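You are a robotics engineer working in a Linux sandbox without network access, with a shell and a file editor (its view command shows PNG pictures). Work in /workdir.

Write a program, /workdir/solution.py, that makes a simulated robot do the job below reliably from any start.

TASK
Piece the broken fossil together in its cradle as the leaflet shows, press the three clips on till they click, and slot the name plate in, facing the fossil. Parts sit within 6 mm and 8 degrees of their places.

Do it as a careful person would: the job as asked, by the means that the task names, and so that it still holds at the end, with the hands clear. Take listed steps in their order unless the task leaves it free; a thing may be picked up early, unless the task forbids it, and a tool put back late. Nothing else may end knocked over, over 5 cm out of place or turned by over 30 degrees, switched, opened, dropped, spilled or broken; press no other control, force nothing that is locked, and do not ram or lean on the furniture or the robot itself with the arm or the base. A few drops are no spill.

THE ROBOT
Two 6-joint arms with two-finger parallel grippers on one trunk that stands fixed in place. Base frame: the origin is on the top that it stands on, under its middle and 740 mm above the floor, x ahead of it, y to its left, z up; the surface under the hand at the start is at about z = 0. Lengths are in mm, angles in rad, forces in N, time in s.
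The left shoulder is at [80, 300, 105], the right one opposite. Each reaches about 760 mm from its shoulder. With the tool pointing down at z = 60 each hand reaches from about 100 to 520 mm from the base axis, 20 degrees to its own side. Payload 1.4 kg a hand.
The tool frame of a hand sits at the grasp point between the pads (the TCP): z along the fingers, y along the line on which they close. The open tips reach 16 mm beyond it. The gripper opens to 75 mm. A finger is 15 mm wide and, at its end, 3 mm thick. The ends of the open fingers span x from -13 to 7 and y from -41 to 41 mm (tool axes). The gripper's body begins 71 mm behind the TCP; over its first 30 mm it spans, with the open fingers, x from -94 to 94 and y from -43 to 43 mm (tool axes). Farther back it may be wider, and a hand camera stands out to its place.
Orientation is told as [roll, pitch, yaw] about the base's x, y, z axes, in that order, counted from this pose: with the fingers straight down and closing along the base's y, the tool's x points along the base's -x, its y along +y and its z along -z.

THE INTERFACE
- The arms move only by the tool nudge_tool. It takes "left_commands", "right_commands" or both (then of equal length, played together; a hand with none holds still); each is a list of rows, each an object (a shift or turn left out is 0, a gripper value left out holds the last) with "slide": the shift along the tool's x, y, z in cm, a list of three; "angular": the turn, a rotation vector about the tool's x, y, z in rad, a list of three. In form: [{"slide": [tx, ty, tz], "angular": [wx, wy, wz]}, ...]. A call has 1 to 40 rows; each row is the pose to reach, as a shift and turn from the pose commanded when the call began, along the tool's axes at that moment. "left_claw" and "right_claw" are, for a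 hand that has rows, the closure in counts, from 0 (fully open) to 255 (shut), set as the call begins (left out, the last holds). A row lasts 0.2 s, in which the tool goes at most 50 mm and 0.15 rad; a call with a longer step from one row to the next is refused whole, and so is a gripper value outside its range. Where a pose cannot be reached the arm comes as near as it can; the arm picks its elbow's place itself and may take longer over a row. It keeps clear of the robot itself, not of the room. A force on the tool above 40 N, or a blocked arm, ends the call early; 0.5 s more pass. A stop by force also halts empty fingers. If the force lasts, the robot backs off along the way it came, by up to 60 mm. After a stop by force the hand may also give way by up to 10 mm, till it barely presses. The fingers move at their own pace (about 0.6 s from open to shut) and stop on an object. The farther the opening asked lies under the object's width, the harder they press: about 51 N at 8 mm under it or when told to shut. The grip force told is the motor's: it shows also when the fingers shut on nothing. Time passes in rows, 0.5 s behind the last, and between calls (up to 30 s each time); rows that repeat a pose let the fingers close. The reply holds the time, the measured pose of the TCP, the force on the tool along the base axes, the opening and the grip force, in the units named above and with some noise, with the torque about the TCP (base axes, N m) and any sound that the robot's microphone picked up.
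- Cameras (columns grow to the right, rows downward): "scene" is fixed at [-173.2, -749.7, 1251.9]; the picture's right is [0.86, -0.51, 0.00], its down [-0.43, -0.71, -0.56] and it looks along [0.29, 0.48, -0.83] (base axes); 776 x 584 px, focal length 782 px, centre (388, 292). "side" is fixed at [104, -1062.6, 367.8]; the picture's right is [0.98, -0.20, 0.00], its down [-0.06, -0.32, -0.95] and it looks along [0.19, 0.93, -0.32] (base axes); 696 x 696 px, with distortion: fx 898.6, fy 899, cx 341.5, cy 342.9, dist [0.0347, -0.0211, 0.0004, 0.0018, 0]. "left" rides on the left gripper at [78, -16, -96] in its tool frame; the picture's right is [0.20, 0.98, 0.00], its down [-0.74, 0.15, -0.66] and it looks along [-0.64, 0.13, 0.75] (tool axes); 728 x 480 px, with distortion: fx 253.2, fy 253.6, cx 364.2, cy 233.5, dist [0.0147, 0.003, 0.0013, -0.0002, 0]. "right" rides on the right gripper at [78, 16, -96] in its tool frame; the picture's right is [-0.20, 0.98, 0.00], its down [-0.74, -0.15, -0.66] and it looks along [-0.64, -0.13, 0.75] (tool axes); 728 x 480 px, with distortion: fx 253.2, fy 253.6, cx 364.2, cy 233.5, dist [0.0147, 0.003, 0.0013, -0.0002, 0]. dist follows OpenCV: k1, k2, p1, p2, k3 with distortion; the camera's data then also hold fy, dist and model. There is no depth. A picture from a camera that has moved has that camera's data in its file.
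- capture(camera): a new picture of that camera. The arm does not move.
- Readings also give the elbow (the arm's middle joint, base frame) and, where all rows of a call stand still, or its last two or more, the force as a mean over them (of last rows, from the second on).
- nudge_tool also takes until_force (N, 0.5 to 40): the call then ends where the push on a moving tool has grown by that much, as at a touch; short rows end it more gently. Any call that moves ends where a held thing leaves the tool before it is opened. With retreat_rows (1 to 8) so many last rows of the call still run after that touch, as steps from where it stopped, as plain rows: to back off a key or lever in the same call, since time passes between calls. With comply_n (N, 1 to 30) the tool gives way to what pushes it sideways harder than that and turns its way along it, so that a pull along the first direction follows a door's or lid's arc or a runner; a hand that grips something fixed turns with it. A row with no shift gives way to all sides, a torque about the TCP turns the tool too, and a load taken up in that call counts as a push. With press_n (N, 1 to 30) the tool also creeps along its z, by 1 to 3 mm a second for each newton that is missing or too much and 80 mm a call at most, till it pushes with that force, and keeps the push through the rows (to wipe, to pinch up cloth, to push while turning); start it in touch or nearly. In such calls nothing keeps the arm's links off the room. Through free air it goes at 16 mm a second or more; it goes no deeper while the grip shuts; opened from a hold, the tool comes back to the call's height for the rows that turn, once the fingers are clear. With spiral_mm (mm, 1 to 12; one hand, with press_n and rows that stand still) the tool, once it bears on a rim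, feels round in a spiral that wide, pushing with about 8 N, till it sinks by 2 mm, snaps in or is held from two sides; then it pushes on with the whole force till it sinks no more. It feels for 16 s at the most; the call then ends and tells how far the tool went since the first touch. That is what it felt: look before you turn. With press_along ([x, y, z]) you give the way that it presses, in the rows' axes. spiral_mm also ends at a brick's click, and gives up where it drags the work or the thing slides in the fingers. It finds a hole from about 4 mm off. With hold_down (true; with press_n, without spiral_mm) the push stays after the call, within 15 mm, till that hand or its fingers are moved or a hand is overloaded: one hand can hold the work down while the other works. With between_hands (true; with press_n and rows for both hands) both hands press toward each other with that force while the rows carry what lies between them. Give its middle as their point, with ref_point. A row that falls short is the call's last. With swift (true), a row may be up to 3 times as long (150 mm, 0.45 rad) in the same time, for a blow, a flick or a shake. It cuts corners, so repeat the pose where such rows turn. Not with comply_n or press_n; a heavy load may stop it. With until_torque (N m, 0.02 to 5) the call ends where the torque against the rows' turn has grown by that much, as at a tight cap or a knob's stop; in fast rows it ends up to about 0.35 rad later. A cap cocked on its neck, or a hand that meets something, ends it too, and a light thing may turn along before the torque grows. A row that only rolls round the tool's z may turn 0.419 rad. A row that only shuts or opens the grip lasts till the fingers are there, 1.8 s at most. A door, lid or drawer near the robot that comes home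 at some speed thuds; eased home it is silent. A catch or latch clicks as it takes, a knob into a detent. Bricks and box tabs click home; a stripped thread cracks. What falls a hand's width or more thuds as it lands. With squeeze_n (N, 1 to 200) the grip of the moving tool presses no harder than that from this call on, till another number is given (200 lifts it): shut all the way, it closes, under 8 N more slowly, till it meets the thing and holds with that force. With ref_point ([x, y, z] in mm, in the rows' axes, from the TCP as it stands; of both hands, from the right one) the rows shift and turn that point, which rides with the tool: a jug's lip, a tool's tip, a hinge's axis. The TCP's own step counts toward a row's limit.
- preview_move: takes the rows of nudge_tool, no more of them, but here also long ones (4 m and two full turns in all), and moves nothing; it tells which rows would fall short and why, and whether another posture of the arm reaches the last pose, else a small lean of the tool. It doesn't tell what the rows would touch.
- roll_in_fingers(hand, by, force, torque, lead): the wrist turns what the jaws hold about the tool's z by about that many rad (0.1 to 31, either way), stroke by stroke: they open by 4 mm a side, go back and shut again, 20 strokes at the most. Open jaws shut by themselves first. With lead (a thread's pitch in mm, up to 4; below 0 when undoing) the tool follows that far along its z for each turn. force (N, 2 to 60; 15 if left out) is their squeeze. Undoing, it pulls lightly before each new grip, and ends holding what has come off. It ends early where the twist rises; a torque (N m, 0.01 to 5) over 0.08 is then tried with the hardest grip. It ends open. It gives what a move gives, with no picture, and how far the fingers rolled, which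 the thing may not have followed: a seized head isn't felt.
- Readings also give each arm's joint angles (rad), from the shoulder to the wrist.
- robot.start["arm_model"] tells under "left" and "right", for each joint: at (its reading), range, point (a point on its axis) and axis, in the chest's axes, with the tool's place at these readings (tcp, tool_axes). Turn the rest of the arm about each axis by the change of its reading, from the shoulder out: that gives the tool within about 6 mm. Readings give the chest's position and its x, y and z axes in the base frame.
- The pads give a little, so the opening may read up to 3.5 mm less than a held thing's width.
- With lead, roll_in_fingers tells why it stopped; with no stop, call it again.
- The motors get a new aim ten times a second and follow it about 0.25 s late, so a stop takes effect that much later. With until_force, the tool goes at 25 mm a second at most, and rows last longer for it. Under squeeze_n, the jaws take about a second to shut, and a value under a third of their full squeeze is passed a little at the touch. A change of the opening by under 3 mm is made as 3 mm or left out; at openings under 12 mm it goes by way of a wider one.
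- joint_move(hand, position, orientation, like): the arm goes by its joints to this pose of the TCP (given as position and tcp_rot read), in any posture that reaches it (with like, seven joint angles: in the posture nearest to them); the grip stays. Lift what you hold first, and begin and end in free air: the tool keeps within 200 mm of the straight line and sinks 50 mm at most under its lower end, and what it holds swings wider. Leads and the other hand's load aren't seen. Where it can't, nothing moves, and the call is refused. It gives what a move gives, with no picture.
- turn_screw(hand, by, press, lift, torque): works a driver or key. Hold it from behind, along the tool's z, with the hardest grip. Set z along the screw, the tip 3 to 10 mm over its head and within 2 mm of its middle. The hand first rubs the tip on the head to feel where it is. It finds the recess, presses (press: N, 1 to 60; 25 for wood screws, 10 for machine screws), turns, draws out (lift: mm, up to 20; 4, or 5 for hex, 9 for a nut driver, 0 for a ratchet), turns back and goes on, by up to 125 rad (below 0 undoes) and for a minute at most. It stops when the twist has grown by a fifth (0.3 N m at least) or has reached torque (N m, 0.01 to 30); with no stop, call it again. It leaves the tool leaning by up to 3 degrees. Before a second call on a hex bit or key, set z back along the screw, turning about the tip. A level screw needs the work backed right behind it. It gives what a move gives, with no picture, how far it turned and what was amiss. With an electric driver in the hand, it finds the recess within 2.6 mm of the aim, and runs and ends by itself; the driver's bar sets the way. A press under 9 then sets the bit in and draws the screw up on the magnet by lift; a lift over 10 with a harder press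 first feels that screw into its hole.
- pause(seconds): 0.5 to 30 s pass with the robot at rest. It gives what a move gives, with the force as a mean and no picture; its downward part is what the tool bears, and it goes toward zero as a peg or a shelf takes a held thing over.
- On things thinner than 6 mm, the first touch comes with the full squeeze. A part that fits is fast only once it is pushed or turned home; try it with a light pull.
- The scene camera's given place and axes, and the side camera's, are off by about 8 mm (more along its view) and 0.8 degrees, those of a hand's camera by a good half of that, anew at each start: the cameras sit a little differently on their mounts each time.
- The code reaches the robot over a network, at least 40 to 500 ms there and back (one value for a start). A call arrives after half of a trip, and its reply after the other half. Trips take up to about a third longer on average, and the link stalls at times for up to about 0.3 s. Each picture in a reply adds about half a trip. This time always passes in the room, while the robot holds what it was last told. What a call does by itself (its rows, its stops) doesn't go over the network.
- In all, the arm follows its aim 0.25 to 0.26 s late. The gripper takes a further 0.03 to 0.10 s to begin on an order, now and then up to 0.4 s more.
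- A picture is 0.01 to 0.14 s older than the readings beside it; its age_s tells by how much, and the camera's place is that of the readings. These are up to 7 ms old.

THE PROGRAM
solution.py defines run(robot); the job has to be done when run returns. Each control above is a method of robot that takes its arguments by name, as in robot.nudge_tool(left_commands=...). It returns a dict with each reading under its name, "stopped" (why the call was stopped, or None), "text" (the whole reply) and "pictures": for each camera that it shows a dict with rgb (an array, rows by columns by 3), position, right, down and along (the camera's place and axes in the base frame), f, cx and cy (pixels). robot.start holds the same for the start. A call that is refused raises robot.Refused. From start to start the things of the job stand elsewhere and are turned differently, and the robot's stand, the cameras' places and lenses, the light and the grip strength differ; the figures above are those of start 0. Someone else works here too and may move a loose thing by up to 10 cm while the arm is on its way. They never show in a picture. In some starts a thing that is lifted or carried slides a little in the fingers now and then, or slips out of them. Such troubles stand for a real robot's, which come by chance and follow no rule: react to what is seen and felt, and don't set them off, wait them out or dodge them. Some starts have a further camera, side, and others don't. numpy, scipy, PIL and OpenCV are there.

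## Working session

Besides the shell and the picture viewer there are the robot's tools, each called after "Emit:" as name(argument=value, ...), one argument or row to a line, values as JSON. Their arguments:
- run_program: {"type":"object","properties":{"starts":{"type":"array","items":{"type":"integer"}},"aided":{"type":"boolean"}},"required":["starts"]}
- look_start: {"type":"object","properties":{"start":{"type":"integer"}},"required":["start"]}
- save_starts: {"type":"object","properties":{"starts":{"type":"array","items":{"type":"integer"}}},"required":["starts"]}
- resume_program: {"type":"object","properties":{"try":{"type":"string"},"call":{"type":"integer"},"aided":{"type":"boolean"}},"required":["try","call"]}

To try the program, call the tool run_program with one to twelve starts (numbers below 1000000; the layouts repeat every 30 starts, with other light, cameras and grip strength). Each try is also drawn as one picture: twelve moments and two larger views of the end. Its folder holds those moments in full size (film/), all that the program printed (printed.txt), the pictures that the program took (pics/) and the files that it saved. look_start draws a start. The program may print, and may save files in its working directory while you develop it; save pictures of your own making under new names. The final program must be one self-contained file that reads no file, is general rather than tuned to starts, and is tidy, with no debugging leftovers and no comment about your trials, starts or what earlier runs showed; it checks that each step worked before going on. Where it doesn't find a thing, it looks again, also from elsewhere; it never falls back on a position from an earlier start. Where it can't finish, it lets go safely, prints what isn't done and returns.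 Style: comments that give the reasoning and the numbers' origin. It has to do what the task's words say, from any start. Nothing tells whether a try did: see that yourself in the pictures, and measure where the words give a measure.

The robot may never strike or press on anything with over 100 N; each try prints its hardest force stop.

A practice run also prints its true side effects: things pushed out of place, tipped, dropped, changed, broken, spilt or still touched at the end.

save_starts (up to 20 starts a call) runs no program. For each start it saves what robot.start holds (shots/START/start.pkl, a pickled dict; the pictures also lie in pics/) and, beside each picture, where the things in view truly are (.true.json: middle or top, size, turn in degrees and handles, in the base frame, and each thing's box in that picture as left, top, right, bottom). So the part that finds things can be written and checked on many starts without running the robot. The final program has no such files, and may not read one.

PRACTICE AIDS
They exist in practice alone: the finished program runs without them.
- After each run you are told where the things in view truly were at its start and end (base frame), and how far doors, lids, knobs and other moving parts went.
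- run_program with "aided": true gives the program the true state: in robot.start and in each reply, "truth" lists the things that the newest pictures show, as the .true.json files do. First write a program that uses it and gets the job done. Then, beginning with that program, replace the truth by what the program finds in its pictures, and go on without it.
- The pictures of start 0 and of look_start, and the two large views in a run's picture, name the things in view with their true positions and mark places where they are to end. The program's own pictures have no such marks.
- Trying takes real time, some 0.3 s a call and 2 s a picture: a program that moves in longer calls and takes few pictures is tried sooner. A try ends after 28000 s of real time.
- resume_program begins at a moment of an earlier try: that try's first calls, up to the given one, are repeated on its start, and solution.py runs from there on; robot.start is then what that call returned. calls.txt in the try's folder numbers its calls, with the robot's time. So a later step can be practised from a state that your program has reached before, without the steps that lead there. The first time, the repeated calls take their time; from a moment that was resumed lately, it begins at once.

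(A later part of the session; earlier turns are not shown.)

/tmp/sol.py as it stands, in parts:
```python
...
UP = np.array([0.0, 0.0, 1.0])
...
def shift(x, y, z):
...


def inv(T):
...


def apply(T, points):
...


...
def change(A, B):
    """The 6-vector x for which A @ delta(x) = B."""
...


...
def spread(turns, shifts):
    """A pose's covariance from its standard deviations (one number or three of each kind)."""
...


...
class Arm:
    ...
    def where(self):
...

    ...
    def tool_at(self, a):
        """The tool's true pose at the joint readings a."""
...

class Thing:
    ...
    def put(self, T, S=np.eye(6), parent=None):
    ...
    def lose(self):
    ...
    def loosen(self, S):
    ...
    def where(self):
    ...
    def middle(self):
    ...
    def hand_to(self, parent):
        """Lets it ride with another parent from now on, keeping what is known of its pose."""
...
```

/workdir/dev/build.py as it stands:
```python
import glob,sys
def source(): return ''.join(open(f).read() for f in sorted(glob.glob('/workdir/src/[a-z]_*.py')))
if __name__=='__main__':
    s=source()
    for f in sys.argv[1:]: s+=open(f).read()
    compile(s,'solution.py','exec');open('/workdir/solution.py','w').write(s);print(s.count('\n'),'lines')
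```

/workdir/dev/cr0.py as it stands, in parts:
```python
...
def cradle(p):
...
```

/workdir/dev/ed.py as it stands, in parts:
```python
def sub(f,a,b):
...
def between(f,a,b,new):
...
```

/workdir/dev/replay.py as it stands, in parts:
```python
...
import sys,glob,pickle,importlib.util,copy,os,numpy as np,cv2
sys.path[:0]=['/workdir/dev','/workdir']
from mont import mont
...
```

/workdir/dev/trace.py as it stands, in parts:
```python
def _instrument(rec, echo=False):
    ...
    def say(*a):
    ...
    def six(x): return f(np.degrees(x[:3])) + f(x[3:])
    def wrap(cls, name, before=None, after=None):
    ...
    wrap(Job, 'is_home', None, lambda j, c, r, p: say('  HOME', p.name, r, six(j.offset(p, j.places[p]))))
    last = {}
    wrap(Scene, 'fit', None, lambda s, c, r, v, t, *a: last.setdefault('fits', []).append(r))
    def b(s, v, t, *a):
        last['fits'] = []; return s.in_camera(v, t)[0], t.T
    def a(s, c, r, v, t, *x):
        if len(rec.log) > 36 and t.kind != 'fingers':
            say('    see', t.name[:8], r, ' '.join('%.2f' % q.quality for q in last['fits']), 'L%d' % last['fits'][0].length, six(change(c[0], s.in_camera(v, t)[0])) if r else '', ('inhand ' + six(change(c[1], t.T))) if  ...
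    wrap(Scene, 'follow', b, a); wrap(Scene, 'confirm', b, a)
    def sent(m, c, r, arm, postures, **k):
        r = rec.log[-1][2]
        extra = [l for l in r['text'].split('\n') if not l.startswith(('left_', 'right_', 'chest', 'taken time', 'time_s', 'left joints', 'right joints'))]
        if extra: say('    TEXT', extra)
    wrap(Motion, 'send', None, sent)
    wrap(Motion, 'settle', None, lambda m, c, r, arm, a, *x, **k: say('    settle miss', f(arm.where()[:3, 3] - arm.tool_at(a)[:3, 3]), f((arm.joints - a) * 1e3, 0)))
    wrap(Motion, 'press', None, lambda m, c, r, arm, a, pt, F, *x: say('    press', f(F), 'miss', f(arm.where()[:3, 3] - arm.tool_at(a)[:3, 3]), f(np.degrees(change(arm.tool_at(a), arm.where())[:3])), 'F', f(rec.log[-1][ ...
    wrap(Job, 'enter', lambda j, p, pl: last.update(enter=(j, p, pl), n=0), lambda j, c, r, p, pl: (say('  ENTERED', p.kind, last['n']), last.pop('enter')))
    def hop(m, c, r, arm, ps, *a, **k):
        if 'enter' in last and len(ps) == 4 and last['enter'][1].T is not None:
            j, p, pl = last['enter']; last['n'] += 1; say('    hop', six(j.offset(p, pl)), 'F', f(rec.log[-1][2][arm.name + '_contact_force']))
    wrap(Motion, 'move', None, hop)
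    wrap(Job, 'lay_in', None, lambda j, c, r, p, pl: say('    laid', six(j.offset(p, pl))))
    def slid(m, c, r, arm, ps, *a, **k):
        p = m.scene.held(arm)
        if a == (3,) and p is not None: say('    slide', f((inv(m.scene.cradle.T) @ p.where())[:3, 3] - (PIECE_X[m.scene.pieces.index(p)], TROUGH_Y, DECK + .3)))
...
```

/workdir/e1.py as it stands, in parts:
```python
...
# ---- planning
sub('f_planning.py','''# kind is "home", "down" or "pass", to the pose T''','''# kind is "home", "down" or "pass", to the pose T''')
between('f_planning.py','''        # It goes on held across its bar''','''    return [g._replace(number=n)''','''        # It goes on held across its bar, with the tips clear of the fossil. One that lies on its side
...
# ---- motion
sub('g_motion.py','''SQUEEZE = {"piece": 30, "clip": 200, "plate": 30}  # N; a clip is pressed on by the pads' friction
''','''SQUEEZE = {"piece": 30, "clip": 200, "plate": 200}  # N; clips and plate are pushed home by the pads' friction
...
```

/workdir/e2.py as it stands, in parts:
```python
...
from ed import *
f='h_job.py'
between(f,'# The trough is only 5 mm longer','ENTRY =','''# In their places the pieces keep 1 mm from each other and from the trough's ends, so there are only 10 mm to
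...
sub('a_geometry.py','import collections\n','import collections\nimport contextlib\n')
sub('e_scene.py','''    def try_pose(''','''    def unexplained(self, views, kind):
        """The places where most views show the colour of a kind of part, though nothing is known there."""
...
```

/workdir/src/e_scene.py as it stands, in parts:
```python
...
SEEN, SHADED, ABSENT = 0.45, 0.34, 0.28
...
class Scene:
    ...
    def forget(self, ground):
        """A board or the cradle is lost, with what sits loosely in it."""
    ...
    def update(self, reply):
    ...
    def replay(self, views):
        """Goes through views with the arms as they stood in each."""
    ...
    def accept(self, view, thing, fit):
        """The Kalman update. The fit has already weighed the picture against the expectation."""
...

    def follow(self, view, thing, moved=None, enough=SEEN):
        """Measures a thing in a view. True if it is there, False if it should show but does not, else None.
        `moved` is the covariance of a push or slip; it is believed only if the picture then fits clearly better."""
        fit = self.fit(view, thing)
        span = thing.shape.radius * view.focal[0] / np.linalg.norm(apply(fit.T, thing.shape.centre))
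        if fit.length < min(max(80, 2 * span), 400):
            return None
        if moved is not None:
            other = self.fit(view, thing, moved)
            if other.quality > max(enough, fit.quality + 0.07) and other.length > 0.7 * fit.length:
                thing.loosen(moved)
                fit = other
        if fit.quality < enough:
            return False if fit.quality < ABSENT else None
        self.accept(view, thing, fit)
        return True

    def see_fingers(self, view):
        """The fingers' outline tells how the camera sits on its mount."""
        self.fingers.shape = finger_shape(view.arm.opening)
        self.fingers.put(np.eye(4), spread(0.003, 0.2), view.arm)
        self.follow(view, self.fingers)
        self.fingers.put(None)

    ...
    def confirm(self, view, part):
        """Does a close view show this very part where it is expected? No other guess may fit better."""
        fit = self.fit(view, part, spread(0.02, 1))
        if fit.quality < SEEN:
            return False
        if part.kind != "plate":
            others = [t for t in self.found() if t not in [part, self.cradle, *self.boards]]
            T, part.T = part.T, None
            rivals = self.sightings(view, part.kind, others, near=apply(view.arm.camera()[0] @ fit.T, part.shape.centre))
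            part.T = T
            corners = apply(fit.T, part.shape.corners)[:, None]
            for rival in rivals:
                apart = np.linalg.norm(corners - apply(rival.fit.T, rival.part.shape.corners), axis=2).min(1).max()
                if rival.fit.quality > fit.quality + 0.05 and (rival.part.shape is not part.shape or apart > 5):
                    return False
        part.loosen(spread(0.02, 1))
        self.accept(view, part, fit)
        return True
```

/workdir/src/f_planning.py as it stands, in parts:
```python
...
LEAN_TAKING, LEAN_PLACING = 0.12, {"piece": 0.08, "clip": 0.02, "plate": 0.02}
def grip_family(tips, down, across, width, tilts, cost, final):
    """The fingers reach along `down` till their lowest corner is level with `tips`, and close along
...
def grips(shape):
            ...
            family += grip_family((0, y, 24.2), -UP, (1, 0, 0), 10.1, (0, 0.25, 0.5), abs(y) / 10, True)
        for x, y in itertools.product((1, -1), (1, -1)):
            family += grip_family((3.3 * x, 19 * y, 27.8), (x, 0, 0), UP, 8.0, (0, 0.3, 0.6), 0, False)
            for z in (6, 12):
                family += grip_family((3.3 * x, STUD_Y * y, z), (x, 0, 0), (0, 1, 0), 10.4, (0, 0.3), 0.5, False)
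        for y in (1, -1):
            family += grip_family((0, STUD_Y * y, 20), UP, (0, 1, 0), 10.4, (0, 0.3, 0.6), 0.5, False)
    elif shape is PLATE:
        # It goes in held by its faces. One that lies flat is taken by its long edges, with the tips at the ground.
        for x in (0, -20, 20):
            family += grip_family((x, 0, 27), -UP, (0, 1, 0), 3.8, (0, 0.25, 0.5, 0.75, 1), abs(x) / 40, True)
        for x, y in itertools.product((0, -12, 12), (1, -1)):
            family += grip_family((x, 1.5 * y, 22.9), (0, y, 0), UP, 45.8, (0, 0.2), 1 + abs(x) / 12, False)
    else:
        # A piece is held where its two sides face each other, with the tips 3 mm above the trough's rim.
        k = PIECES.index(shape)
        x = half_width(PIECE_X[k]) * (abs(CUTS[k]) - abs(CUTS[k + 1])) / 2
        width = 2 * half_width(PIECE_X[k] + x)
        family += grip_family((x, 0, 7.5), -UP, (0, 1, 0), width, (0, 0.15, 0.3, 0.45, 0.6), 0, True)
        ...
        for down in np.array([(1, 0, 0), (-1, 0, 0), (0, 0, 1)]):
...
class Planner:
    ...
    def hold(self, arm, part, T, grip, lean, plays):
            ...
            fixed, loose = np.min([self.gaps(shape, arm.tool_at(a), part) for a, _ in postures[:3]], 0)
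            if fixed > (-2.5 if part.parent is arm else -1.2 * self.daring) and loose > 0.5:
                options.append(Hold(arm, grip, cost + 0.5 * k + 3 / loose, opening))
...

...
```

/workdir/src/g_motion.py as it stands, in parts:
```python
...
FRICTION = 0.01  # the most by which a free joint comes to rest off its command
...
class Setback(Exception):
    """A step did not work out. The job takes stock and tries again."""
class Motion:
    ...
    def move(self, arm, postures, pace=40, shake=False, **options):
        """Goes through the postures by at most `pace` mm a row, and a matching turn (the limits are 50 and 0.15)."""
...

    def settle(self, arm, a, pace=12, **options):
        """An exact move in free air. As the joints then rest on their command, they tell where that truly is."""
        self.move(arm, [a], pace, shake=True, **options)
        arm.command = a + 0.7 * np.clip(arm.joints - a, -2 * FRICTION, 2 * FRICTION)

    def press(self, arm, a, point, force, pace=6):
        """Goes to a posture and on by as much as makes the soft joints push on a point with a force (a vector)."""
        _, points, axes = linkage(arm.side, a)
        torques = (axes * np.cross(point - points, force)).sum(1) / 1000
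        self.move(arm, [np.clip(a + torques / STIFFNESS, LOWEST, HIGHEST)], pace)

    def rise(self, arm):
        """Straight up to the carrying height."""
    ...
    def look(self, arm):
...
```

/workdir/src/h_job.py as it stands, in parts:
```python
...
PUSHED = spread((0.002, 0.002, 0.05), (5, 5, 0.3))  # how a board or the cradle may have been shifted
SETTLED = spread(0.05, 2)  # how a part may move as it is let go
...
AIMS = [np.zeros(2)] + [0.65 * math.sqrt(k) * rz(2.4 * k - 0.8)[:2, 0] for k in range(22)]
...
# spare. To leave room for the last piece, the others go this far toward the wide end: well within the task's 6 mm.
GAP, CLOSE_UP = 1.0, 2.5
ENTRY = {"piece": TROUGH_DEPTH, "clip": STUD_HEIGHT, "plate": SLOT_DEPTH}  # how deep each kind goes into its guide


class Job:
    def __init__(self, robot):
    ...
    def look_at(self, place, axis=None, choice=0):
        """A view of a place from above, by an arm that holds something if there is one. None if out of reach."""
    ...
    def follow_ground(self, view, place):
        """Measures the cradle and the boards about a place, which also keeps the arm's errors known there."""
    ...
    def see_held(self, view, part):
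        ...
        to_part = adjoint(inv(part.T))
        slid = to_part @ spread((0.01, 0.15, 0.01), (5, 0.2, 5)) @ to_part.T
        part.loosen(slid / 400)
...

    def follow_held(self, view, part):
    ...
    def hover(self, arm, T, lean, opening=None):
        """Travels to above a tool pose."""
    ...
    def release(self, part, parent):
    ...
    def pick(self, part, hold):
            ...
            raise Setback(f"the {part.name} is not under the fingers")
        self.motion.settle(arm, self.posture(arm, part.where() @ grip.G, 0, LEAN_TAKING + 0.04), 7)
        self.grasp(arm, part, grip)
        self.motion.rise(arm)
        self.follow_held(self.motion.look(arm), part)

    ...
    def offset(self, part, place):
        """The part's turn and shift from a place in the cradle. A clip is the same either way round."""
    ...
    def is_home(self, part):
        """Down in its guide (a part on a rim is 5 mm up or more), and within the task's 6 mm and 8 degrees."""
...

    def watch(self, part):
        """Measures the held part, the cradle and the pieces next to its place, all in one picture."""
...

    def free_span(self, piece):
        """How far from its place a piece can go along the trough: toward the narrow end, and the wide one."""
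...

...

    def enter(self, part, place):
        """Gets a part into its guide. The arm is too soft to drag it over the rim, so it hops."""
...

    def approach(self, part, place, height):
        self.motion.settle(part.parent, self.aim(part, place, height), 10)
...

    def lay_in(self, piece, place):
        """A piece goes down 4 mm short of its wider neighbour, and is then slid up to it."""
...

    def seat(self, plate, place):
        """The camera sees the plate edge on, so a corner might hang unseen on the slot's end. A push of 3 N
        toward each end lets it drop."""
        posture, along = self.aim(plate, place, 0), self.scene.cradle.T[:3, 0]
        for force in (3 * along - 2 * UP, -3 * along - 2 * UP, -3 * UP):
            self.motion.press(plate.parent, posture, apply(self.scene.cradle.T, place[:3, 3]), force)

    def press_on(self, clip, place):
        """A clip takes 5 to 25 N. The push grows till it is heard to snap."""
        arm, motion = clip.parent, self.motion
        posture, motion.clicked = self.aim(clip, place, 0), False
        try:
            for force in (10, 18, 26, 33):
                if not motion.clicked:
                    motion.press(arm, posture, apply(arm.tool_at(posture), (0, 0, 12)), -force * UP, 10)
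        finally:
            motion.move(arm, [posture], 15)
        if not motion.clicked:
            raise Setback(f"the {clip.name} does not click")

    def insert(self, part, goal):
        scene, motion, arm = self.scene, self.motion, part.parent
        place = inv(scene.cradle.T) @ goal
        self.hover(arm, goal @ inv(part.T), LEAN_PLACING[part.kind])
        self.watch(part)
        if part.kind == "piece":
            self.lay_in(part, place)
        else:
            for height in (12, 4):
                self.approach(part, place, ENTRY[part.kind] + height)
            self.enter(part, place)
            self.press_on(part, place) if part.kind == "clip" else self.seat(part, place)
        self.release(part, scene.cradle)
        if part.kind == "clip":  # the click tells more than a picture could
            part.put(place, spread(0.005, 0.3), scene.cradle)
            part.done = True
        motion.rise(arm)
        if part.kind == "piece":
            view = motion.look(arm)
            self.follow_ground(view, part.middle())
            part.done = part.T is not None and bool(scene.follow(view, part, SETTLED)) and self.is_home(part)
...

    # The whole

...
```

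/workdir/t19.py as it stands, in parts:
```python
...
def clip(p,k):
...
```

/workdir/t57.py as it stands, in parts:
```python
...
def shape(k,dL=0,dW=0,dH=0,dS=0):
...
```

```bash
cd /workdir && cp -r src src_016 && cat > dev/e4.py <<'EOF'
import sys; sys.path.insert(0,'/workdir/dev')
from ed import *
# scene: yes/no test
between('e_scene.py','    def follow(self, view, thing, moved=None, enough=SEEN):','    def see_fingers', '''    def in_sight(self, view, thing, fit):
        """Does enough of a thing's outline show to judge by? That is about its own width in the picture."""
        span = thing.shape.radius * view.focal[0] / np.linalg.norm(apply(fit.T, thing.shape.centre))
        return fit.length >= min(max(80, 2 * span), 400)

    def shows(self, view, thing):
        """True if a view shows a thing where it is expected, False if it should but does not, else None."""
        fit = self.fit(view, thing)
        return bool(fit.quality >= SEEN) if self.in_sight(view, thing, fit) and not ABSENT < fit.quality < SEEN else None

    def follow(self, view, thing, moved=None, enough=SEEN):
        """The same, but the thing is also measured. `moved` is the covariance of a push or slip, which is
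        believed only if the picture then fits clearly better."""
        fit = self.fit(view, thing)
        if not self.in_sight(view, thing, fit):
            return None
        if moved is not None:
            other = self.fit(view, thing, moved)
            if other.quality > max(enough, fit.quality + 0.07) and other.length > 0.7 * fit.length:
                thing.loosen(moved)
                fit = other
        if fit.quality < enough:
            return False if fit.quality < ABSENT else None
        self.accept(view, thing, fit)
        return True

''')
sub('e_scene.py','''        if fit.quality < SEEN:
            return False
        if part.kind != "plate":''','''        if fit.quality < (SHADED if part.kind == "plate" else SEEN):  # from above, the plate shows nearly edge on
            return False
        if part.kind != "plate":''')
# motion
between('g_motion.py','    def settle(','    def press(','''    def settle(self, arm, a, pace=12, **options):
        """An exact move in free air. After the shake the joints rest on their command, and so tell where that
        truly is. Stiff joints may need the move again to come within 1.5 mm."""
        for _ in range(3):
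            self.move(arm, [a], pace, shake=True, **options)
            arm.command = a + 0.7 * np.clip(arm.joints - a, -2 * FRICTION, 2 * FRICTION)
            if np.linalg.norm(change(arm.tool_at(a), arm.where())[3:]) < 1.5:
                break

''')
# planning
sub('f_planning.py','''        # It goes in held by its faces. One that lies flat is taken by its long edges, with the tips at the ground.''',
'''        # It goes in held by its faces. One that lies flat is taken by its edges, with the tips at the ground.''')
sub('f_planning.py','''UP, 45.8, (0, 0.2), 1 + abs(x) / 12, False)
''','''UP, 45.8, (0, 0.2), 1 + abs(x) / 12, False)
            family += grip_family((0, 1.5 * y, 16 + x / 2), (0, y, 0), (1, 0, 0), 69.4, (0, 0.2), 4, False)
''')
sub('f_planning.py','''            if fixed > (-2.5 if part.parent is arm else -1.2 * self.daring) and loose > 0.5:''',
'''            if fixed > -1.2 * (self.daring + (part.parent is arm)) and loose > 0.5:''')
# job
sub('h_job.py','GAP, CLOSE_UP = 1.0, 2.5','GAP, CLOSE_UP = 1.0, 2.0')
sub('h_job.py','''how deep each kind goes into its guide
''','''how deep each kind goes into its guide
SUNK = {"piece": 3, "clip": 5, "plate": 5}  # a part that comes down lower than this over its place has found the guide
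IN_GUIDE = spread((0.01, 0.01, 0.02), (1.2, 0.6, 0.3))  # the play that a part has there
''')
sub('h_job.py','spread((0.01, 0.15, 0.01), (5, 0.2, 5))','spread((0.002, 0.15, 0.002), (5, 0.05, 5))')
sub('h_job.py','''        self.motion.settle(arm, self.posture(arm, part.where() @ grip.G, 0, LEAN_TAKING + 0.04), 7)
''','''        self.motion.settle(arm, self.posture(arm, part.where() @ grip.G, 0, LEAN_TAKING + 0.04), 7)
        if part.kind == "plate" and not grip.final:  # it lies flat and is thin: the tips must touch the ground
            self.motion.move(arm, [self.posture(arm, part.where() @ grip.G, -4, LEAN_TAKING + 0.04)], 3)
''')
between('h_job.py','    def watch(self, part):','    def free_span','''    def watch(self, part, height=None):
        """Measures the cradle from the hand that holds a part, and checks the pieces next to that part's place.
        The part itself is measured only from high up: lower down, its guide's edges would be taken for its own."""
        scene, view = self.scene, self.motion.look(part.parent)
        if self.offset(part, self.places[part])[5] > 35:
            self.follow_held(view, part)
        if not scene.follow(view, scene.cradle, PUSHED):
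            scene.forget(scene.cradle)
            raise Setback("the cradle is not where it was")
        for piece in scene.pieces:
            if piece.done and part.kind == "piece" and abs(self.places[piece] - self.places[part]).max() < 40:
                if scene.shows(view, piece) is False:
                    piece.done = False
                    raise Setback(f"the {piece.name} does not show in its place")

'''.replace(', height=None',''))
between('h_job.py','    def enter(self, part, place):','    def approach','''    def enter(self, part, place, fasten=None):
        """Gets a part into its guide. The arm is too soft to drag it over the rim, so it hops, till the
        part sinks and `fasten` confirms by feel or sound that it is in."""
        entry, trim = ENTRY[part.kind], np.zeros(2)
        for k, aim in enumerate(AIMS):
            lift = max(self.offset(part, place)[5], entry) + 5 if k else entry + 4
            self.motion.move(part.parent, [self.aim(part, place, h, aim + trim) for h in (lift, lift, -2, -2)], 4)
            if k % 4 == 1 or self.offset(part, place)[5] < SUNK[part.kind]:
                self.watch(part)
            x = self.offset(part, place)
            if x[5] < SUNK[part.kind] and (fasten is None or fasten(part, place)):
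                return
            trim += 0.5 * np.clip(aim - x[3:5], -2, 2)
        raise Setback(f"the {part.name} does not go in")

''')
between('h_job.py','    def seat(self, plate, place):','    # The whole','''    def seat(self, plate, place):
        """Pushes the plate toward each end of the slot with 3 N, which also lets a corner drop that hangs on an
        end. In the slot, play and the arm's give let it go some 5 mm; outside, it would go over twice as far."""
        posture, along, stops = self.aim(plate, place, 0), self.scene.cradle.T[:3, 0], []
        for force in (3 * along - 2 * UP, -3 * along - 2 * UP, -3 * UP):
            self.motion.press(plate.parent, posture, apply(self.scene.cradle.T, place[:3, 3]), force)
            stops.append(self.offset(plate, place)[3])
        return stops[0] - stops[1] < 8.5

    def press_on(self, clip, place):
        """A clip takes 5 to 25 N. The push grows till it is heard to snap, unless the legs stay up beside the studs."""
        arm, motion = clip.parent, self.motion
        posture, motion.clicked = self.aim(clip, place, 0), False
        try:
            for force in (10, 18, 26, 33):
                motion.press(arm, posture, apply(arm.tool_at(posture), (0, 0, 12)), -force * UP, 10)
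                if motion.clicked or self.offset(clip, place)[5] > 3:
                    break
        finally:
            motion.move(arm, [posture], 15)
        return motion.clicked

    def insert(self, part, goal):
        scene, motion, arm = self.scene, self.motion, part.parent
        place = inv(scene.cradle.T) @ goal
        self.hover(arm, goal @ inv(part.T), LEAN_PLACING[part.kind])
        self.watch(part)
        if part.kind == "piece":
            self.lay_in(part, place)
            place = place @ shift(self.offset(part, place)[3], 0, 0)
        else:
            for height in (12, 4):
                self.approach(part, place, ENTRY[part.kind] + height)
            self.enter(part, place, self.press_on if part.kind == "clip" else self.seat)
        self.release(part, scene.cradle)
        part.put(place, IN_GUIDE, scene.cradle)
        part.done = part.kind == "clip"  # the click tells more than a picture could
        motion.rise(arm)
        if part.kind == "piece":
            view = motion.look(arm)
            self.follow_ground(view, part.middle())
            part.done = part.T is not None and bool(scene.shows(view, part)) and self.is_home(part)

    def inspect(self, parts):
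        """Looks at parts in the cradle from across the trough, which shows best how they lie. Only those that
        do not show as expected are measured anew, as the lines on neighbouring pieces can mislead a free fit.
        Those that are not home count as loose again."""
        scene, doubts = self.scene, {part: [] for part in parts}
        for choice, part in itertools.product(range(2), parts):
            view = self.look_at(part.middle(), scene.cradle.T[:3, 1], choice) if part in doubts else None
            if scene.cradle.T is None:
                raise Setback("the cradle is not where it was")
            for other in list(doubts if view is not None else []):
                if np.linalg.norm(other.middle() - part.middle()) < 80:
                    doubts.pop(other) if scene.shows(view, other) else doubts[other].append(view)
        for part in parts:
            seen = [scene.follow(view, part, 4 * SETTLED) for view in scene.replay(doubts.get(part, []))]
            if False in seen and not any(seen):
                part.lose()
            else:
                part.done = self.is_home(part)
                part.hand_to(scene.cradle if part.done else None)

''')
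sub('/workdir/dev/trace.py','''    wrap(Scene, 'follow', b, a); wrap(Scene, 'confirm', b, a)''','''    wrap(Scene, 'follow', b, a); wrap(Scene, 'confirm', b, a)
    wrap(Scene, 'shows', b, lambda s, c, r, v, t: say('    shows', t.name[:8], r, '%.2f' % last['fits'][0].quality, 'L%d' % last['fits'][0].length, six(change(c[0], last['fits'][0].T))))
    wrap(Job, 'seat', None, lambda j, c, r, *a: say('  SEAT', r))''')
sub('/workdir/dev/trace.py','''lambda j, p, pl: last.update(enter=(j, p, pl), n=0), lambda j, c, r, p, pl: (''','''lambda j, p, pl, *a: last.update(enter=(j, p, pl), n=0), lambda j, c, r, p, pl, *a: (''')
EOF
python dev/e4.py && grep -h "OFFSET" runs/016_start8/trace.txt | head -30; grep -h -A3 "press \[" runs/016_start27/trace.txt | cut -c1-150 | head -50
```

```text
 46   OFFSET [5.2 2.0 -0.4][2.6 0.2 44.0]
 48   OFFSET [1.9 0.7 0.2][-6.4 1.1 24.5]
 50   OFFSET [1.4 0.6 -0.0][-4.9 1.8 9.7]
 53   OFFSET [0.3 0.4 0.0][-3.6 -0.0 0.2]
 77   OFFSET [0.4 0.1 -0.1][-0.1 -1.8 45.1]
 79   OFFSET [0.4 -0.1 -0.0][-1.8 0.8 26.7]
 81   OFFSET [-0.1 0.2 0.1][-3.3 0.0 8.2]
 83   OFFSET [-0.2 0.0 0.1][-3.4 -0.2 0.1]
101   OFFSET [0.4 0.2 -0.3][0.9 -1.8 46.7]
103   OFFSET [-0.2 0.1 -0.1][-2.3 0.5 25.9]
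105   OFFSET [-0.2 0.1 0.2][-3.7 -1.0 6.4]
107   OFFSET [-0.0 0.5 0.1][-4.0 -0.3 0.8]
123   OFFSET [-0.3 -0.5 0.6][1.7 -2.5 44.2]
125   OFFSET [-0.2 -0.1 0.1][-2.3 -0.4 23.8]
127   OFFSET [-0.2 -0.2 -0.0][-4.0 -0.7 7.6]
130   OFFSET [0.4 -0.0 -0.0][-4.3 0.0 1.1]
149   OFFSET [0.3 -0.5 -0.7][0.1 1.5 46.3]
151   OFFSET [0.4 -0.2 -0.1][0.2 1.3 25.3]
153   OFFSET [0.1 0.2 0.3][-0.8 -0.1 9.5]
155   OFFSET [-0.2 -0.1 -0.0][-1.0 -0.7 0.9]
172   OFFSET [0.3 -0.0 0.4][1.8 2.8 46.5]
174   OFFSET [-0.1 0.5 -0.1][-1.7 0.0 27.2]
176   OFFSET [0.1 -0.3 -0.0][-0.5 0.9 8.8]
178   OFFSET [-0.3 0.4 -0.0][-1.5 0.3 1.1]
196   OFFSET [-0.2 -0.0 0.3][1.0 -2.9 45.3]
198   OFFSET [-0.1 -0.3 -0.5][-0.3 2.5 27.0]
200   OFFSET [0.0 -0.1 -0.2][-0.9 1.6 7.4]
202   OFFSET [0.0 0.5 -0.2][-1.0 -0.0 1.6]
222   OFFSET [-0.7 0.4 0.0][-1.2 -0.2 46.6]
224   OFFSET [0.2 0.1 0.1][-2.0 -0.1 26.7]
349     press [-0.0 -0.0 -10.0] miss [0.1 0.5 -0.7] [0.2 -0.1 -0.1] F [0.1 -1.1 7.3] spare 0.52
353 ==== INSTALL clip 2 t=626
353 STEP ('home', 'right', '0.8', '[0.00 0.00 -1.00]', '[0.0 0.0 40.2]', '[323 -182 26]', 'tilt 0', 'daring', 0)
353 PICK clip 2
--
371     press [-0.0 -0.0 -10.0] miss [0.3 -0.5 -0.7] [0.1 -0.0 0.1] F [-4.1 -1.7 7.7] spare 0.47
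375 ==== INSTALL clip 3 t=660
375 STEP ('pass', 'right', '3.4', '[1.00 0.00 0.00]', '[-12.7 38.0 6.0]', '[246 -11 118]', 'tilt 47', 'daring', 0)
375 PICK clip 3
--
405     press [-0.0 -0.0 -10.0] miss [-1.0 -0.3 -2.0] [-0.1 0.0 -0.1] F [2.0 -1.6 8.8] spare 0.33
409 ==== INSTALL name plate t=732
409   HOME name plate False [0.1 0.1 0.0][349.4 32.5 -17.6]
409 STEP ('home', 'right', '0.8', '[0.00 0.00 -1.00]', '[0.0 0.0 43.0]', '[386 -182 26]', 'tilt 0', 'daring', 0)
--
442     press [0.0 -3.0 -2.0] miss [-3.6 -5.2 3.7] [0.6 -0.3 0.3] F [-0.5 1.6 3.4] spare 0.15
443     press [-0.0 3.0 -2.0] miss [-4.0 9.4 2.7] [0.6 2.3 -0.3] F [1.8 -0.5 2.9] spare 0.20
444     press [-0.0 -0.0 -3.0] miss [-3.8 6.3 2.6] [0.6 1.9 -0.1] F [-1.8 0.1 4.4] spare 0.18
447 ==== INSPECT 1
449     see cradle True 0.87 0.86 L808 [-0.1 0.0 0.1][-0.6 -0.3 -0.1] 
449     see name pla False 0.09 0.43 L239  
```

```bash
cd /workdir && python dev/build.py dev/trace.py dev/rec.py && python -c "import solution"
```

```text
2188 lines
```

Emit:
run_program(
  starts=[8,24,27,19,3,0,1,2],
  aided=true,
)

```text
start 8: the program ran to its end; ended at 798 s after 426 calls; force stops 0; side effects: none; picture: runs/017_start8/film.png
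truly, at the start (base frame, mm): fossil cradle middle [238.0, -143.0, 18.0], turned 167.0 degrees; fossil piece middle [135.0, 130.0, 16.0], turned -114.0 degrees; fossil piece middle [202.0, -382.0, 20.0], turned -105.0 degrees; fossil piece middle [329.0, 197.0, 20.0], turned -114.0 degrees; fossil piece middle [198.0, 112.0, 20.0], turned -98.0 degrees; fossil piece middle [354.0, -346.0, 20.0], turned 35.0 degrees; fossil piece middle [135.0, 242.0, 11.0], turned 12.0 degrees; fossil piece middle [324.0, 89.0, 20.0], turned 64.0 degrees; fossil piece middle [283.0, -374.0, 20.0], turned -61.0 degrees; fossil piece middle [211.0, 222.0, 20.0], turned 161.0 degrees; name plate middle [387.0, -473.0, 32.0], turned -85.0 degrees; bridge clip middle [210.0, -447.0, 15.0], turned -94.0 degrees; bridge clip middle [285.0, -553.0, 21.0], turned -13.0 degrees; bridge clip middle [311.0, -444.0, 15.0], turned -119.0 degrees; clip board middle [288.0, -430.0, 9.0], turned -85.0 degrees; shard board middle [280.0, 165.0, 6.0], turned -90.0 degrees
truly, at the end (base frame, mm): fossil cradle middle [238.0, -143.0, 18.0], turned 167.0 degrees; fossil piece middle [356.0, -161.0, 37.0], turned 167.0 degrees; fossil piece middle [329.0, -154.0, 37.0], turned 167.0 degrees; fossil piece middle [299.0, -148.0, 37.0], turned 167.0 degrees; fossil piece middle [266.0, -142.0, 37.0], turned 167.0 degrees; fossil piece middle [241.0, -134.0, 37.0], turned 167.0 degrees; fossil piece middle [209.0, -128.0, 37.0], turned 167.0 degrees; fossil piece middle [176.0, -121.0, 37.0], turned 167.0 degrees; fossil piece middle [149.0, -115.0, 37.0], turned 167.0 degrees; fossil piece middle [119.0, -108.0, 37.0], turned 167.0 degrees; name plate middle [226.0, -196.0, 49.0], turned 167.0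 degrees; bridge clip middle [149.0, -114.0, 42.0], turned 167.0 degrees; bridge clip middle [240.0, -135.0, 42.0], turned 167.0 degrees; bridge clip middle [331.0, -156.0, 42.0], turned 167.0 degrees; clip board middle [288.0, -430.0, 9.0], turned -85.0 degrees; shard board middle [280.0, 165.0, 6.0], turned -90.0 degrees
195 Trying again: the piece 7 from the wide end is not where it was.
426 The fossil is mounted.

start 24: the program ran to its end; ended at 1237 s after 595 calls; force stops 0; side effects: none; picture: runs/017_start24/film.png
truly, at the start (base frame, mm): fossil cradle middle [305.0, -125.0, 18.0], turned -53.0 degrees; fossil piece middle [325.0, 109.0, 20.0], turned -9.0 degrees; fossil piece middle [482.0, -560.0, 11.0], turned 147.0 degrees; fossil piece middle [358.0, 266.0, 20.0], turned -179.0 degrees; fossil piece middle [217.0, 143.0, 20.0], turned 83.0 degrees; fossil piece middle [411.0, -378.0, 20.0], turned -72.0 degrees; fossil piece middle [401.0, 193.0, 20.0], turned 64.0 degrees; fossil piece middle [397.0, 109.0, 20.0], turned 140.0 degrees; fossil piece middle [288.0, -423.0, 20.0], turned -169.0 degrees; fossil piece middle [319.0, 168.0, 20.0], turned -75.0 degrees; name plate middle [425.0, -485.0, 32.0], turned -90.0 degrees; bridge clip middle [345.0, -587.0, 6.0], turned -68.0 degrees; bridge clip middle [228.0, -349.0, 21.0], turned 107.0 degrees; bridge clip middle [343.0, -416.0, 15.0], turned 2.0 degrees; clip board middle [330.0, -435.0, 9.0], turned -90.0 degrees; shard board middle [321.0, 177.0, 6.0], turned -85.0 degrees
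truly, at the end (base frame, mm): fossil cradle middle [305.0, -125.0, 18.0], turned -53.0 degrees; fossil piece middle [226.0, -35.0, 37.0], turned -53.0 degrees; fossil piece middle [244.0, -58.0, 37.0], turned -52.0 degrees; fossil piece middle [262.0, -81.0, 37.0], turned -52.0 degrees; fossil piece middle [283.0, -108.0, 37.0], turned -52.0 degrees; fossil piece middle [298.0, -129.0, 37.0], turned -52.0 degrees; fossil piece middle [318.0, -156.0, 37.0], turned -52.0 degrees; fossil piece middle [338.0, -182.0, 37.0], turned -52.0 degrees; fossil piece middle [355.0, -204.0, 37.0], turned -52.0 degrees; fossil piece middle [374.0, -229.0, 37.0], turned -53.0 degrees; name plate middle [349.0, -92.0, 49.0], turned -53.0 degrees; bridge clip middle [299.0, -130.0, 42.0], turned 127.0 degrees; bridge clip middle [243.0, -56.0, 42.0], turned 127.0 degrees; bridge clip middle [355.0, -204.0, 42.0], turned 127.0 degrees; clip board middle [330.0, -435.0, 9.0], turned -90.0 degrees; shard board middle [321.0, 177.0, 6.0], turned -85.0 degrees
149 Trying again: the piece 4 from the wide end slipped out.
159 Trying again: the piece 4 from the wide end is not where it was.
169 Trying again: no room for the fingers at the piece 4 from the wide end.
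171 Trying again: the piece 4 from the wide end is not where it was.
181 Trying again: no room for the fingers at the piece 4 from the wide end.
523 Trying again: out of reach.
530 Trying again: out of reach.
595 The fossil is mounted.

start 27: the program ran to its end; ended at 774 s after 409 calls; force stops 0; side effects: none; picture: runs/017_start27/film.png
truly, at the start (base frame, mm): fossil cradle middle [338.0, -185.0, 18.0], turned -90.0 degrees; fossil piece middle [330.0, 29.0, 20.0], turned -5.0 degrees; fossil piece middle [393.0, -543.0, 20.0], turned 78.0 degrees; fossil piece middle [472.0, 246.0, 11.0], turned 70.0 degrees; fossil piece middle [248.0, 62.0, 20.0], turned -98.0 degrees; fossil piece middle [246.0, -453.0, 20.0], turned 5.0 degrees; fossil piece middle [281.0, 195.0, 20.0], turned -137.0 degrees; fossil piece middle [420.0, 50.0, 20.0], turned 76.0 degrees; fossil piece middle [318.0, -566.0, 20.0], turned -105.0 degrees; fossil piece middle [433.0, 163.0, 21.0], turned -151.0 degrees; name plate middle [425.0, -535.0, 32.0], turned -90.0 degrees; bridge clip middle [453.0, -365.0, 16.0], turned -91.0 degrees; bridge clip middle [360.0, -490.0, 15.0], turned 101.0 degrees; bridge clip middle [195.0, -591.0, 6.0], turned -149.0 degrees; clip board middle [330.0, -485.0, 9.0], turned -90.0 degrees; shard board middle [330.0, 115.0, 6.0], turned -90.0 degrees
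truly, at the end (base frame, mm): fossil cradle middle [338.0, -185.0, 18.0], turned -90.0 degrees; fossil piece middle [330.0, -65.0, 37.0], turned -90.0 degrees; fossil piece middle [329.0, -95.0, 37.0], turned -90.0 degrees; fossil piece middle [331.0, -124.0, 37.0], turned -90.0 degrees; fossil piece middle [330.0, -159.0, 37.0], turned -90.0 degrees; fossil piece middle [329.0, -184.0, 37.0], turned -90.0 degrees; fossil piece middle [330.0, -219.0, 37.0], turned -90.0 degrees; fossil piece middle [329.0, -251.0, 37.0], turned -90.0 degrees; fossil piece middle [331.0, -278.0, 37.0], turned -90.0 degrees; fossil piece middle [329.0, -309.0, 37.0], turned -90.0 degrees; name plate middle [393.0, -184.0, 49.0], turned -90.0 degrees; bridge clip middle [330.0, -278.0, 42.0], turned -90.0 degrees; bridge clip middle [330.0, -185.0, 42.0], turned 90.0 degrees; bridge clip middle [330.0, -92.0, 42.0], turned -90.0 degrees; clip board middle [330.0, -485.0, 9.0], turned -90.0 degrees; shard board middle [330.0, 115.0, 6.0], turned -90.0 degrees
409 The fossil is mounted.

start 19: the program ran to its end; ended at 1011 s after 458 calls; force stops 0; side effects: none; picture: runs/017_start19/film.png
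truly, at the start (base frame, mm): fossil cradle middle [285.0, -98.0, 18.0], turned -13.0 degrees; fossil piece middle [339.0, 111.0, 20.0], turned -76.0 degrees; fossil piece middle [230.0, -420.0, 20.0], turned 135.0 degrees; fossil piece middle [401.0, 238.0, 20.0], turned 66.0 degrees; fossil piece middle [236.0, 82.0, 20.0], turned -125.0 degrees; fossil piece middle [412.0, -406.0, 20.0], turned -120.0 degrees; fossil piece middle [253.0, 210.0, 20.0], turned -126.0 degrees; fossil piece middle [420.0, 115.0, 20.0], turned -82.0 degrees; fossil piece middle [300.0, -471.0, 20.0], turned 161.0 degrees; fossil piece middle [335.0, 214.0, 20.0], turned -102.0 degrees; name plate middle [425.0, -485.0, 32.0], turned -90.0 degrees; bridge clip middle [208.0, -496.0, 21.0], turned -137.0 degrees; bridge clip middle [363.0, -504.0, 15.0], turned -103.0 degrees; bridge clip middle [195.0, -300.0, 6.0], turned 93.0 degrees; clip board middle [330.0, -435.0, 9.0], turned -90.0 degrees; shard board middle [337.0, 163.0, 6.0], turned -88.0 degrees
truly, at the end (base frame, mm): fossil cradle middle [285.0, -98.0, 18.0], turned -13.0 degrees; fossil piece middle [168.0, -79.0, 37.0], turned -13.0 degrees; fossil piece middle [196.0, -86.0, 37.0], turned -13.0 degrees; fossil piece middle [225.0, -92.0, 37.0], turned -12.0 degrees; fossil piece middle [258.0, -100.0, 37.0], turned -12.0 degrees; fossil piece middle [283.0, -106.0, 37.0], turned -13.0 degrees; fossil piece middle [316.0, -113.0, 37.0], turned -13.0 degrees; fossil piece middle [346.0, -122.0, 37.0], turned -13.0 degrees; fossil piece middle [373.0, -126.0, 37.0], turned -13.0 degrees; fossil piece middle [403.0, -134.0, 37.0], turned -14.0 degrees; name plate middle [297.0, -45.0, 49.0], turned -13.0 degrees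; bridge clip middle [192.0, -85.0, 42.0], turned -13.0 degrees; bridge clip middle [283.0, -106.0, 42.0], turned 167.0 degrees; bridge clip middle [374.0, -127.0, 42.0], turned 167.0 degrees; clip board middle [330.0, -435.0, 9.0], turned -90.0 degrees; shard board middle [337.0, 163.0, 6.0], turned -88.0 degrees
220 Trying again: the piece 7 from the wide end slipped out.
458 The fossil is mounted.

start 3: the program ran to its end; ended at 936 s after 471 calls; force stops 0; side effects: none; picture: runs/017_start3/film.png
truly, at the start (base frame, mm): fossil cradle middle [296.0, -171.0, 18.0], turned -155.0 degrees; fossil piece middle [305.0, 93.0, 20.0], turned 175.0 degrees; fossil piece middle [242.0, -414.0, 20.0], turned -111.0 degrees; fossil piece middle [412.0, 165.0, 20.0], turned -151.0 degrees; fossil piece middle [237.0, 206.0, 20.0], turned 122.0 degrees; fossil piece middle [388.0, -389.0, 20.0], turned 177.0 degrees; fossil piece middle [229.0, 137.0, 20.0], turned 176.0 degrees; fossil piece middle [385.0, 54.0, 20.0], turned -91.0 degrees; fossil piece middle [305.0, -411.0, 20.0], turned -157.0 degrees; fossil piece middle [317.0, 165.0, 20.0], turned -111.0 degrees; name plate middle [417.0, -524.0, 32.0], turned -91.0 degrees; bridge clip middle [217.0, -526.0, 15.0], turned 8.0 degrees; bridge clip middle [227.0, -608.0, 6.0], turned -97.0 degrees; bridge clip middle [356.0, -549.0, 15.0], turned -99.0 degrees; clip board middle [323.0, -471.0, 9.0], turned -91.0 degrees; shard board middle [310.0, 115.0, 6.0], turned -97.0 degrees
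truly, at the end (base frame, mm): fossil cradle middle [296.0, -171.0, 18.0], turned -155.0 degrees; fossil piece middle [401.0, -113.0, 37.0], turned -155.0 degrees; fossil piece middle [376.0, -124.0, 37.0], turned -155.0 degrees; fossil piece middle [348.0, -138.0, 37.0], turned -155.0 degrees; fossil piece middle [317.0, -153.0, 37.0], turned -155.0 degrees; fossil piece middle [292.0, -164.0, 37.0], turned -155.0 degrees; fossil piece middle [262.0, -179.0, 37.0], turned -155.0 degrees; fossil piece middle [233.0, -191.0, 37.0], turned -155.0 degrees; fossil piece middle [209.0, -204.0, 37.0], turned -155.0 degrees; fossil piece middle [181.0, -217.0, 37.0], turned -155.0 degrees; name plate middle [321.0, -221.0, 49.0], turned -154.0 degrees; bridge clip middle [377.0, -124.0, 42.0], turned 25.0 degrees; bridge clip middle [209.0, -204.0, 42.0], turned 25.0 degrees; bridge clip middle [293.0, -164.0, 42.0], turned -154.0 degrees; clip board middle [323.0, -471.0, 9.0], turned -91.0 degrees; shard board middle [310.0, 115.0, 6.0], turned -97.0 degrees
138 Trying again: the piece 4 from the wide end is not where it was.
471 The fossil is mounted.

start 0: the program ran to its end; ended at 799 s after 446 calls; force stops 0; side effects: none; picture: runs/017_start0/film.png
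truly, at the start (base frame, mm): fossil cradle middle [295.0, -56.0, 18.0], turned -32.0 degrees; fossil piece middle [391.0, 243.0, 20.0], turned -50.0 degrees; fossil piece middle [255.0, -306.0, 20.0], turned -112.0 degrees; fossil piece middle [325.0, 244.0, 20.0], turned -165.0 degrees; fossil piece middle [288.0, 159.0, 20.0], turned 20.0 degrees; fossil piece middle [419.0, -310.0, 20.0], turned -74.0 degrees; fossil piece middle [230.0, 277.0, 20.0], turned -23.0 degrees; fossil piece middle [376.0, 146.0, 20.0], turned 170.0 degrees; fossil piece middle [328.0, -389.0, 20.0], turned -45.0 degrees; fossil piece middle [337.0, 303.0, 20.0], turned -88.0 degrees; name plate middle [429.0, -417.0, 32.0], turned -92.0 degrees; bridge clip middle [220.0, -426.0, 21.0], turned -96.0 degrees; bridge clip middle [403.0, -448.0, 21.0], turned 177.0 degrees; bridge clip middle [310.0, -565.0, 6.0], turned 107.0 degrees; clip board middle [336.0, -364.0, 9.0], turned -92.0 degrees; shard board middle [323.0, 214.0, 6.0], turned -89.0 degrees
truly, at the end (base frame, mm): fossil cradle middle [295.0, -56.0, 18.0], turned -32.0 degrees; fossil piece middle [189.0, 0.0, 37.0], turned -32.0 degrees; fossil piece middle [213.0, -14.0, 37.0], turned -32.0 degrees; fossil piece middle [239.0, -30.0, 37.0], turned -32.0 degrees; fossil piece middle [268.0, -48.0, 37.0], turned -32.0 degrees; fossil piece middle [291.0, -63.0, 37.0], turned -33.0 degrees; fossil piece middle [320.0, -81.0, 37.0], turned -32.0 degrees; fossil piece middle [346.0, -98.0, 37.0], turned -32.0 degrees; fossil piece middle [370.0, -112.0, 37.0], turned -32.0 degrees; fossil piece middle [396.0, -128.0, 37.0], turned -32.0 degrees; name plate middle [324.0, -10.0, 49.0], turned -32.0 degrees; bridge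 clip middle [212.0, -14.0, 42.0], turned -32.0 degrees; bridge clip middle [291.0, -63.0, 42.0], turned -32.0 degrees; bridge clip middle [370.0, -112.0, 42.0], turned 148.0 degrees; clip board middle [336.0, -364.0, 9.0], turned -92.0 degrees; shard board middle [323.0, 214.0, 6.0], turned -89.0 degrees
143 Trying again: the piece 4 from the wide end slipped out.
179 Trying again: the piece 5 from the wide end slipped out.
446 The fossil is mounted.

start 1: the program ran to its end; ended at 776 s after 409 calls; force stops 0; side effects: none; picture: runs/017_start1/film.png
truly, at the start (base frame, mm): fossil cradle middle [302.0, -71.0, 18.0], turned -161.0 degrees; fossil piece middle [308.0, 198.0, 20.0], turned -18.0 degrees; fossil piece middle [234.0, -334.0, 20.0], turned -136.0 degrees; fossil piece middle [409.0, 276.0, 20.0], turned -58.0 degrees; fossil piece middle [240.0, 182.0, 20.0], turned -101.0 degrees; fossil piece middle [428.0, -297.0, 20.0], turned -100.0 degrees; fossil piece middle [223.0, 265.0, 20.0], turned 93.0 degrees; fossil piece middle [426.0, 197.0, 21.0], turned 94.0 degrees; fossil piece middle [304.0, -356.0, 20.0], turned 113.0 degrees; fossil piece middle [328.0, 281.0, 20.0], turned -107.0 degrees; name plate middle [425.0, -385.0, 32.0], turned -90.0 degrees; bridge clip middle [403.0, -206.0, 6.0], turned 88.0 degrees; bridge clip middle [310.0, -441.0, 21.0], turned 5.0 degrees; bridge clip middle [236.0, -473.0, 6.0], turned 74.0 degrees; clip board middle [330.0, -335.0, 9.0], turned -90.0 degrees; shard board middle [325.0, 230.0, 6.0], turned -93.0 degrees
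truly, at the end (base frame, mm): fossil cradle middle [302.0, -71.0, 18.0], turned -161.0 degrees; fossil piece middle [413.0, -24.0, 37.0], turned -161.0 degrees; fossil piece middle [385.0, -33.0, 37.0], turned -162.0 degrees; fossil piece middle [357.0, -43.0, 37.0], turned -161.0 degrees; fossil piece middle [324.0, -54.0, 37.0], turned -161.0 degrees; fossil piece middle [298.0, -64.0, 37.0], turned -162.0 degrees; fossil piece middle [266.0, -75.0, 37.0], turned -161.0 degrees; fossil piece middle [236.0, -84.0, 37.0], turned -161.0 degrees; fossil piece middle [211.0, -95.0, 37.0], turned -161.0 degrees; fossil piece middle [182.0, -104.0, 37.0], turned -161.0 degrees; name plate middle [320.0, -122.0, 49.0], turned -160.0 degrees; bridge clip middle [211.0, -94.0, 42.0], turned 19.0 degrees; bridge clip middle [299.0, -63.0, 42.0], turned -161.0 degrees; bridge clip middle [387.0, -32.0, 42.0], turned 20.0 degrees; clip board middle [330.0, -335.0, 9.0], turned -90.0 degrees; shard board middle [325.0, 230.0, 6.0], turned -93.0 degrees
44 Trying again: the piece 1 from the wide end slipped out.
286 Trying again: no room for the fingers at the clip 1.
345 Trying again: the clip 3 is not where it was.
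409 The fossil is mounted.

start 2: the program ran to its end; ended at 874 s after 489 calls; force stops 0; side effects: none; picture: runs/017_start2/film.png
truly, at the start (base frame, mm): fossil cradle middle [285.0, -208.0, 18.0], turned -173.0 degrees; fossil piece middle [409.0, 151.0, 20.0], turned 132.0 degrees; fossil piece middle [250.0, -350.0, 20.0], turned 2.0 degrees; fossil piece middle [389.0, 225.0, 20.0], turned 119.0 degrees; fossil piece middle [336.0, 105.0, 20.0], turned -174.0 degrees; fossil piece middle [431.0, -372.0, 20.0], turned -60.0 degrees; fossil piece middle [227.0, 150.0, 20.0], turned -59.0 degrees; fossil piece middle [417.0, 86.0, 20.0], turned 105.0 degrees; fossil piece middle [334.0, -365.0, 20.0], turned -93.0 degrees; fossil piece middle [324.0, 206.0, 20.0], turned -97.0 degrees; name plate middle [425.0, -485.0, 32.0], turned -90.0 degrees; bridge clip middle [238.0, -544.0, 21.0], turned 27.0 degrees; bridge clip middle [293.0, -481.0, 25.0], turned 180.0 degrees; bridge clip middle [207.0, -432.0, 21.0], turned 99.0 degrees; shard board middle [330.0, 155.0, 6.0], turned -83.0 degrees; clip board middle [330.0, -435.0, 9.0], turned -90.0 degrees
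truly, at the end (base frame, mm): fossil cradle middle [285.0, -208.0, 18.0], turned -173.0 degrees; fossil piece middle [401.0, -187.0, 37.0], turned -173.0 degrees; fossil piece middle [374.0, -189.0, 37.0], turned -173.0 degrees; fossil piece middle [345.0, -194.0, 37.0], turned -173.0 degrees; fossil piece middle [310.0, -197.0, 37.0], turned -173.0 degrees; fossil piece middle [283.0, -200.0, 37.0], turned -173.0 degrees; fossil piece middle [250.0, -205.0, 37.0], turned -174.0 degrees; fossil piece middle [218.0, -207.0, 37.0], turned -173.0 degrees; fossil piece middle [192.0, -212.0, 37.0], turned -173.0 degrees; fossil piece middle [161.0, -214.0, 37.0], turned -173.0 degrees; name plate middle [292.0, -263.0, 49.0], turned -173.0 degrees; bridge clip middle [192.0, -211.0, 42.0], turned 6.0 degrees; bridge clip middle [284.0, -200.0, 42.0], turned 7.0 degrees; bridge clip middle [376.0, -189.0, 42.0], turned 7.0 degrees; clip board middle [330.0, -435.0, 9.0], turned -90.0 degrees; shard board middle [330.0, 155.0, 6.0], turned -83.0 degrees
308 Trying again: the piece 8 from the wide end slipped out.
438 Trying again: the clip 3 slipped out.
489 The fossil is mounted.
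```

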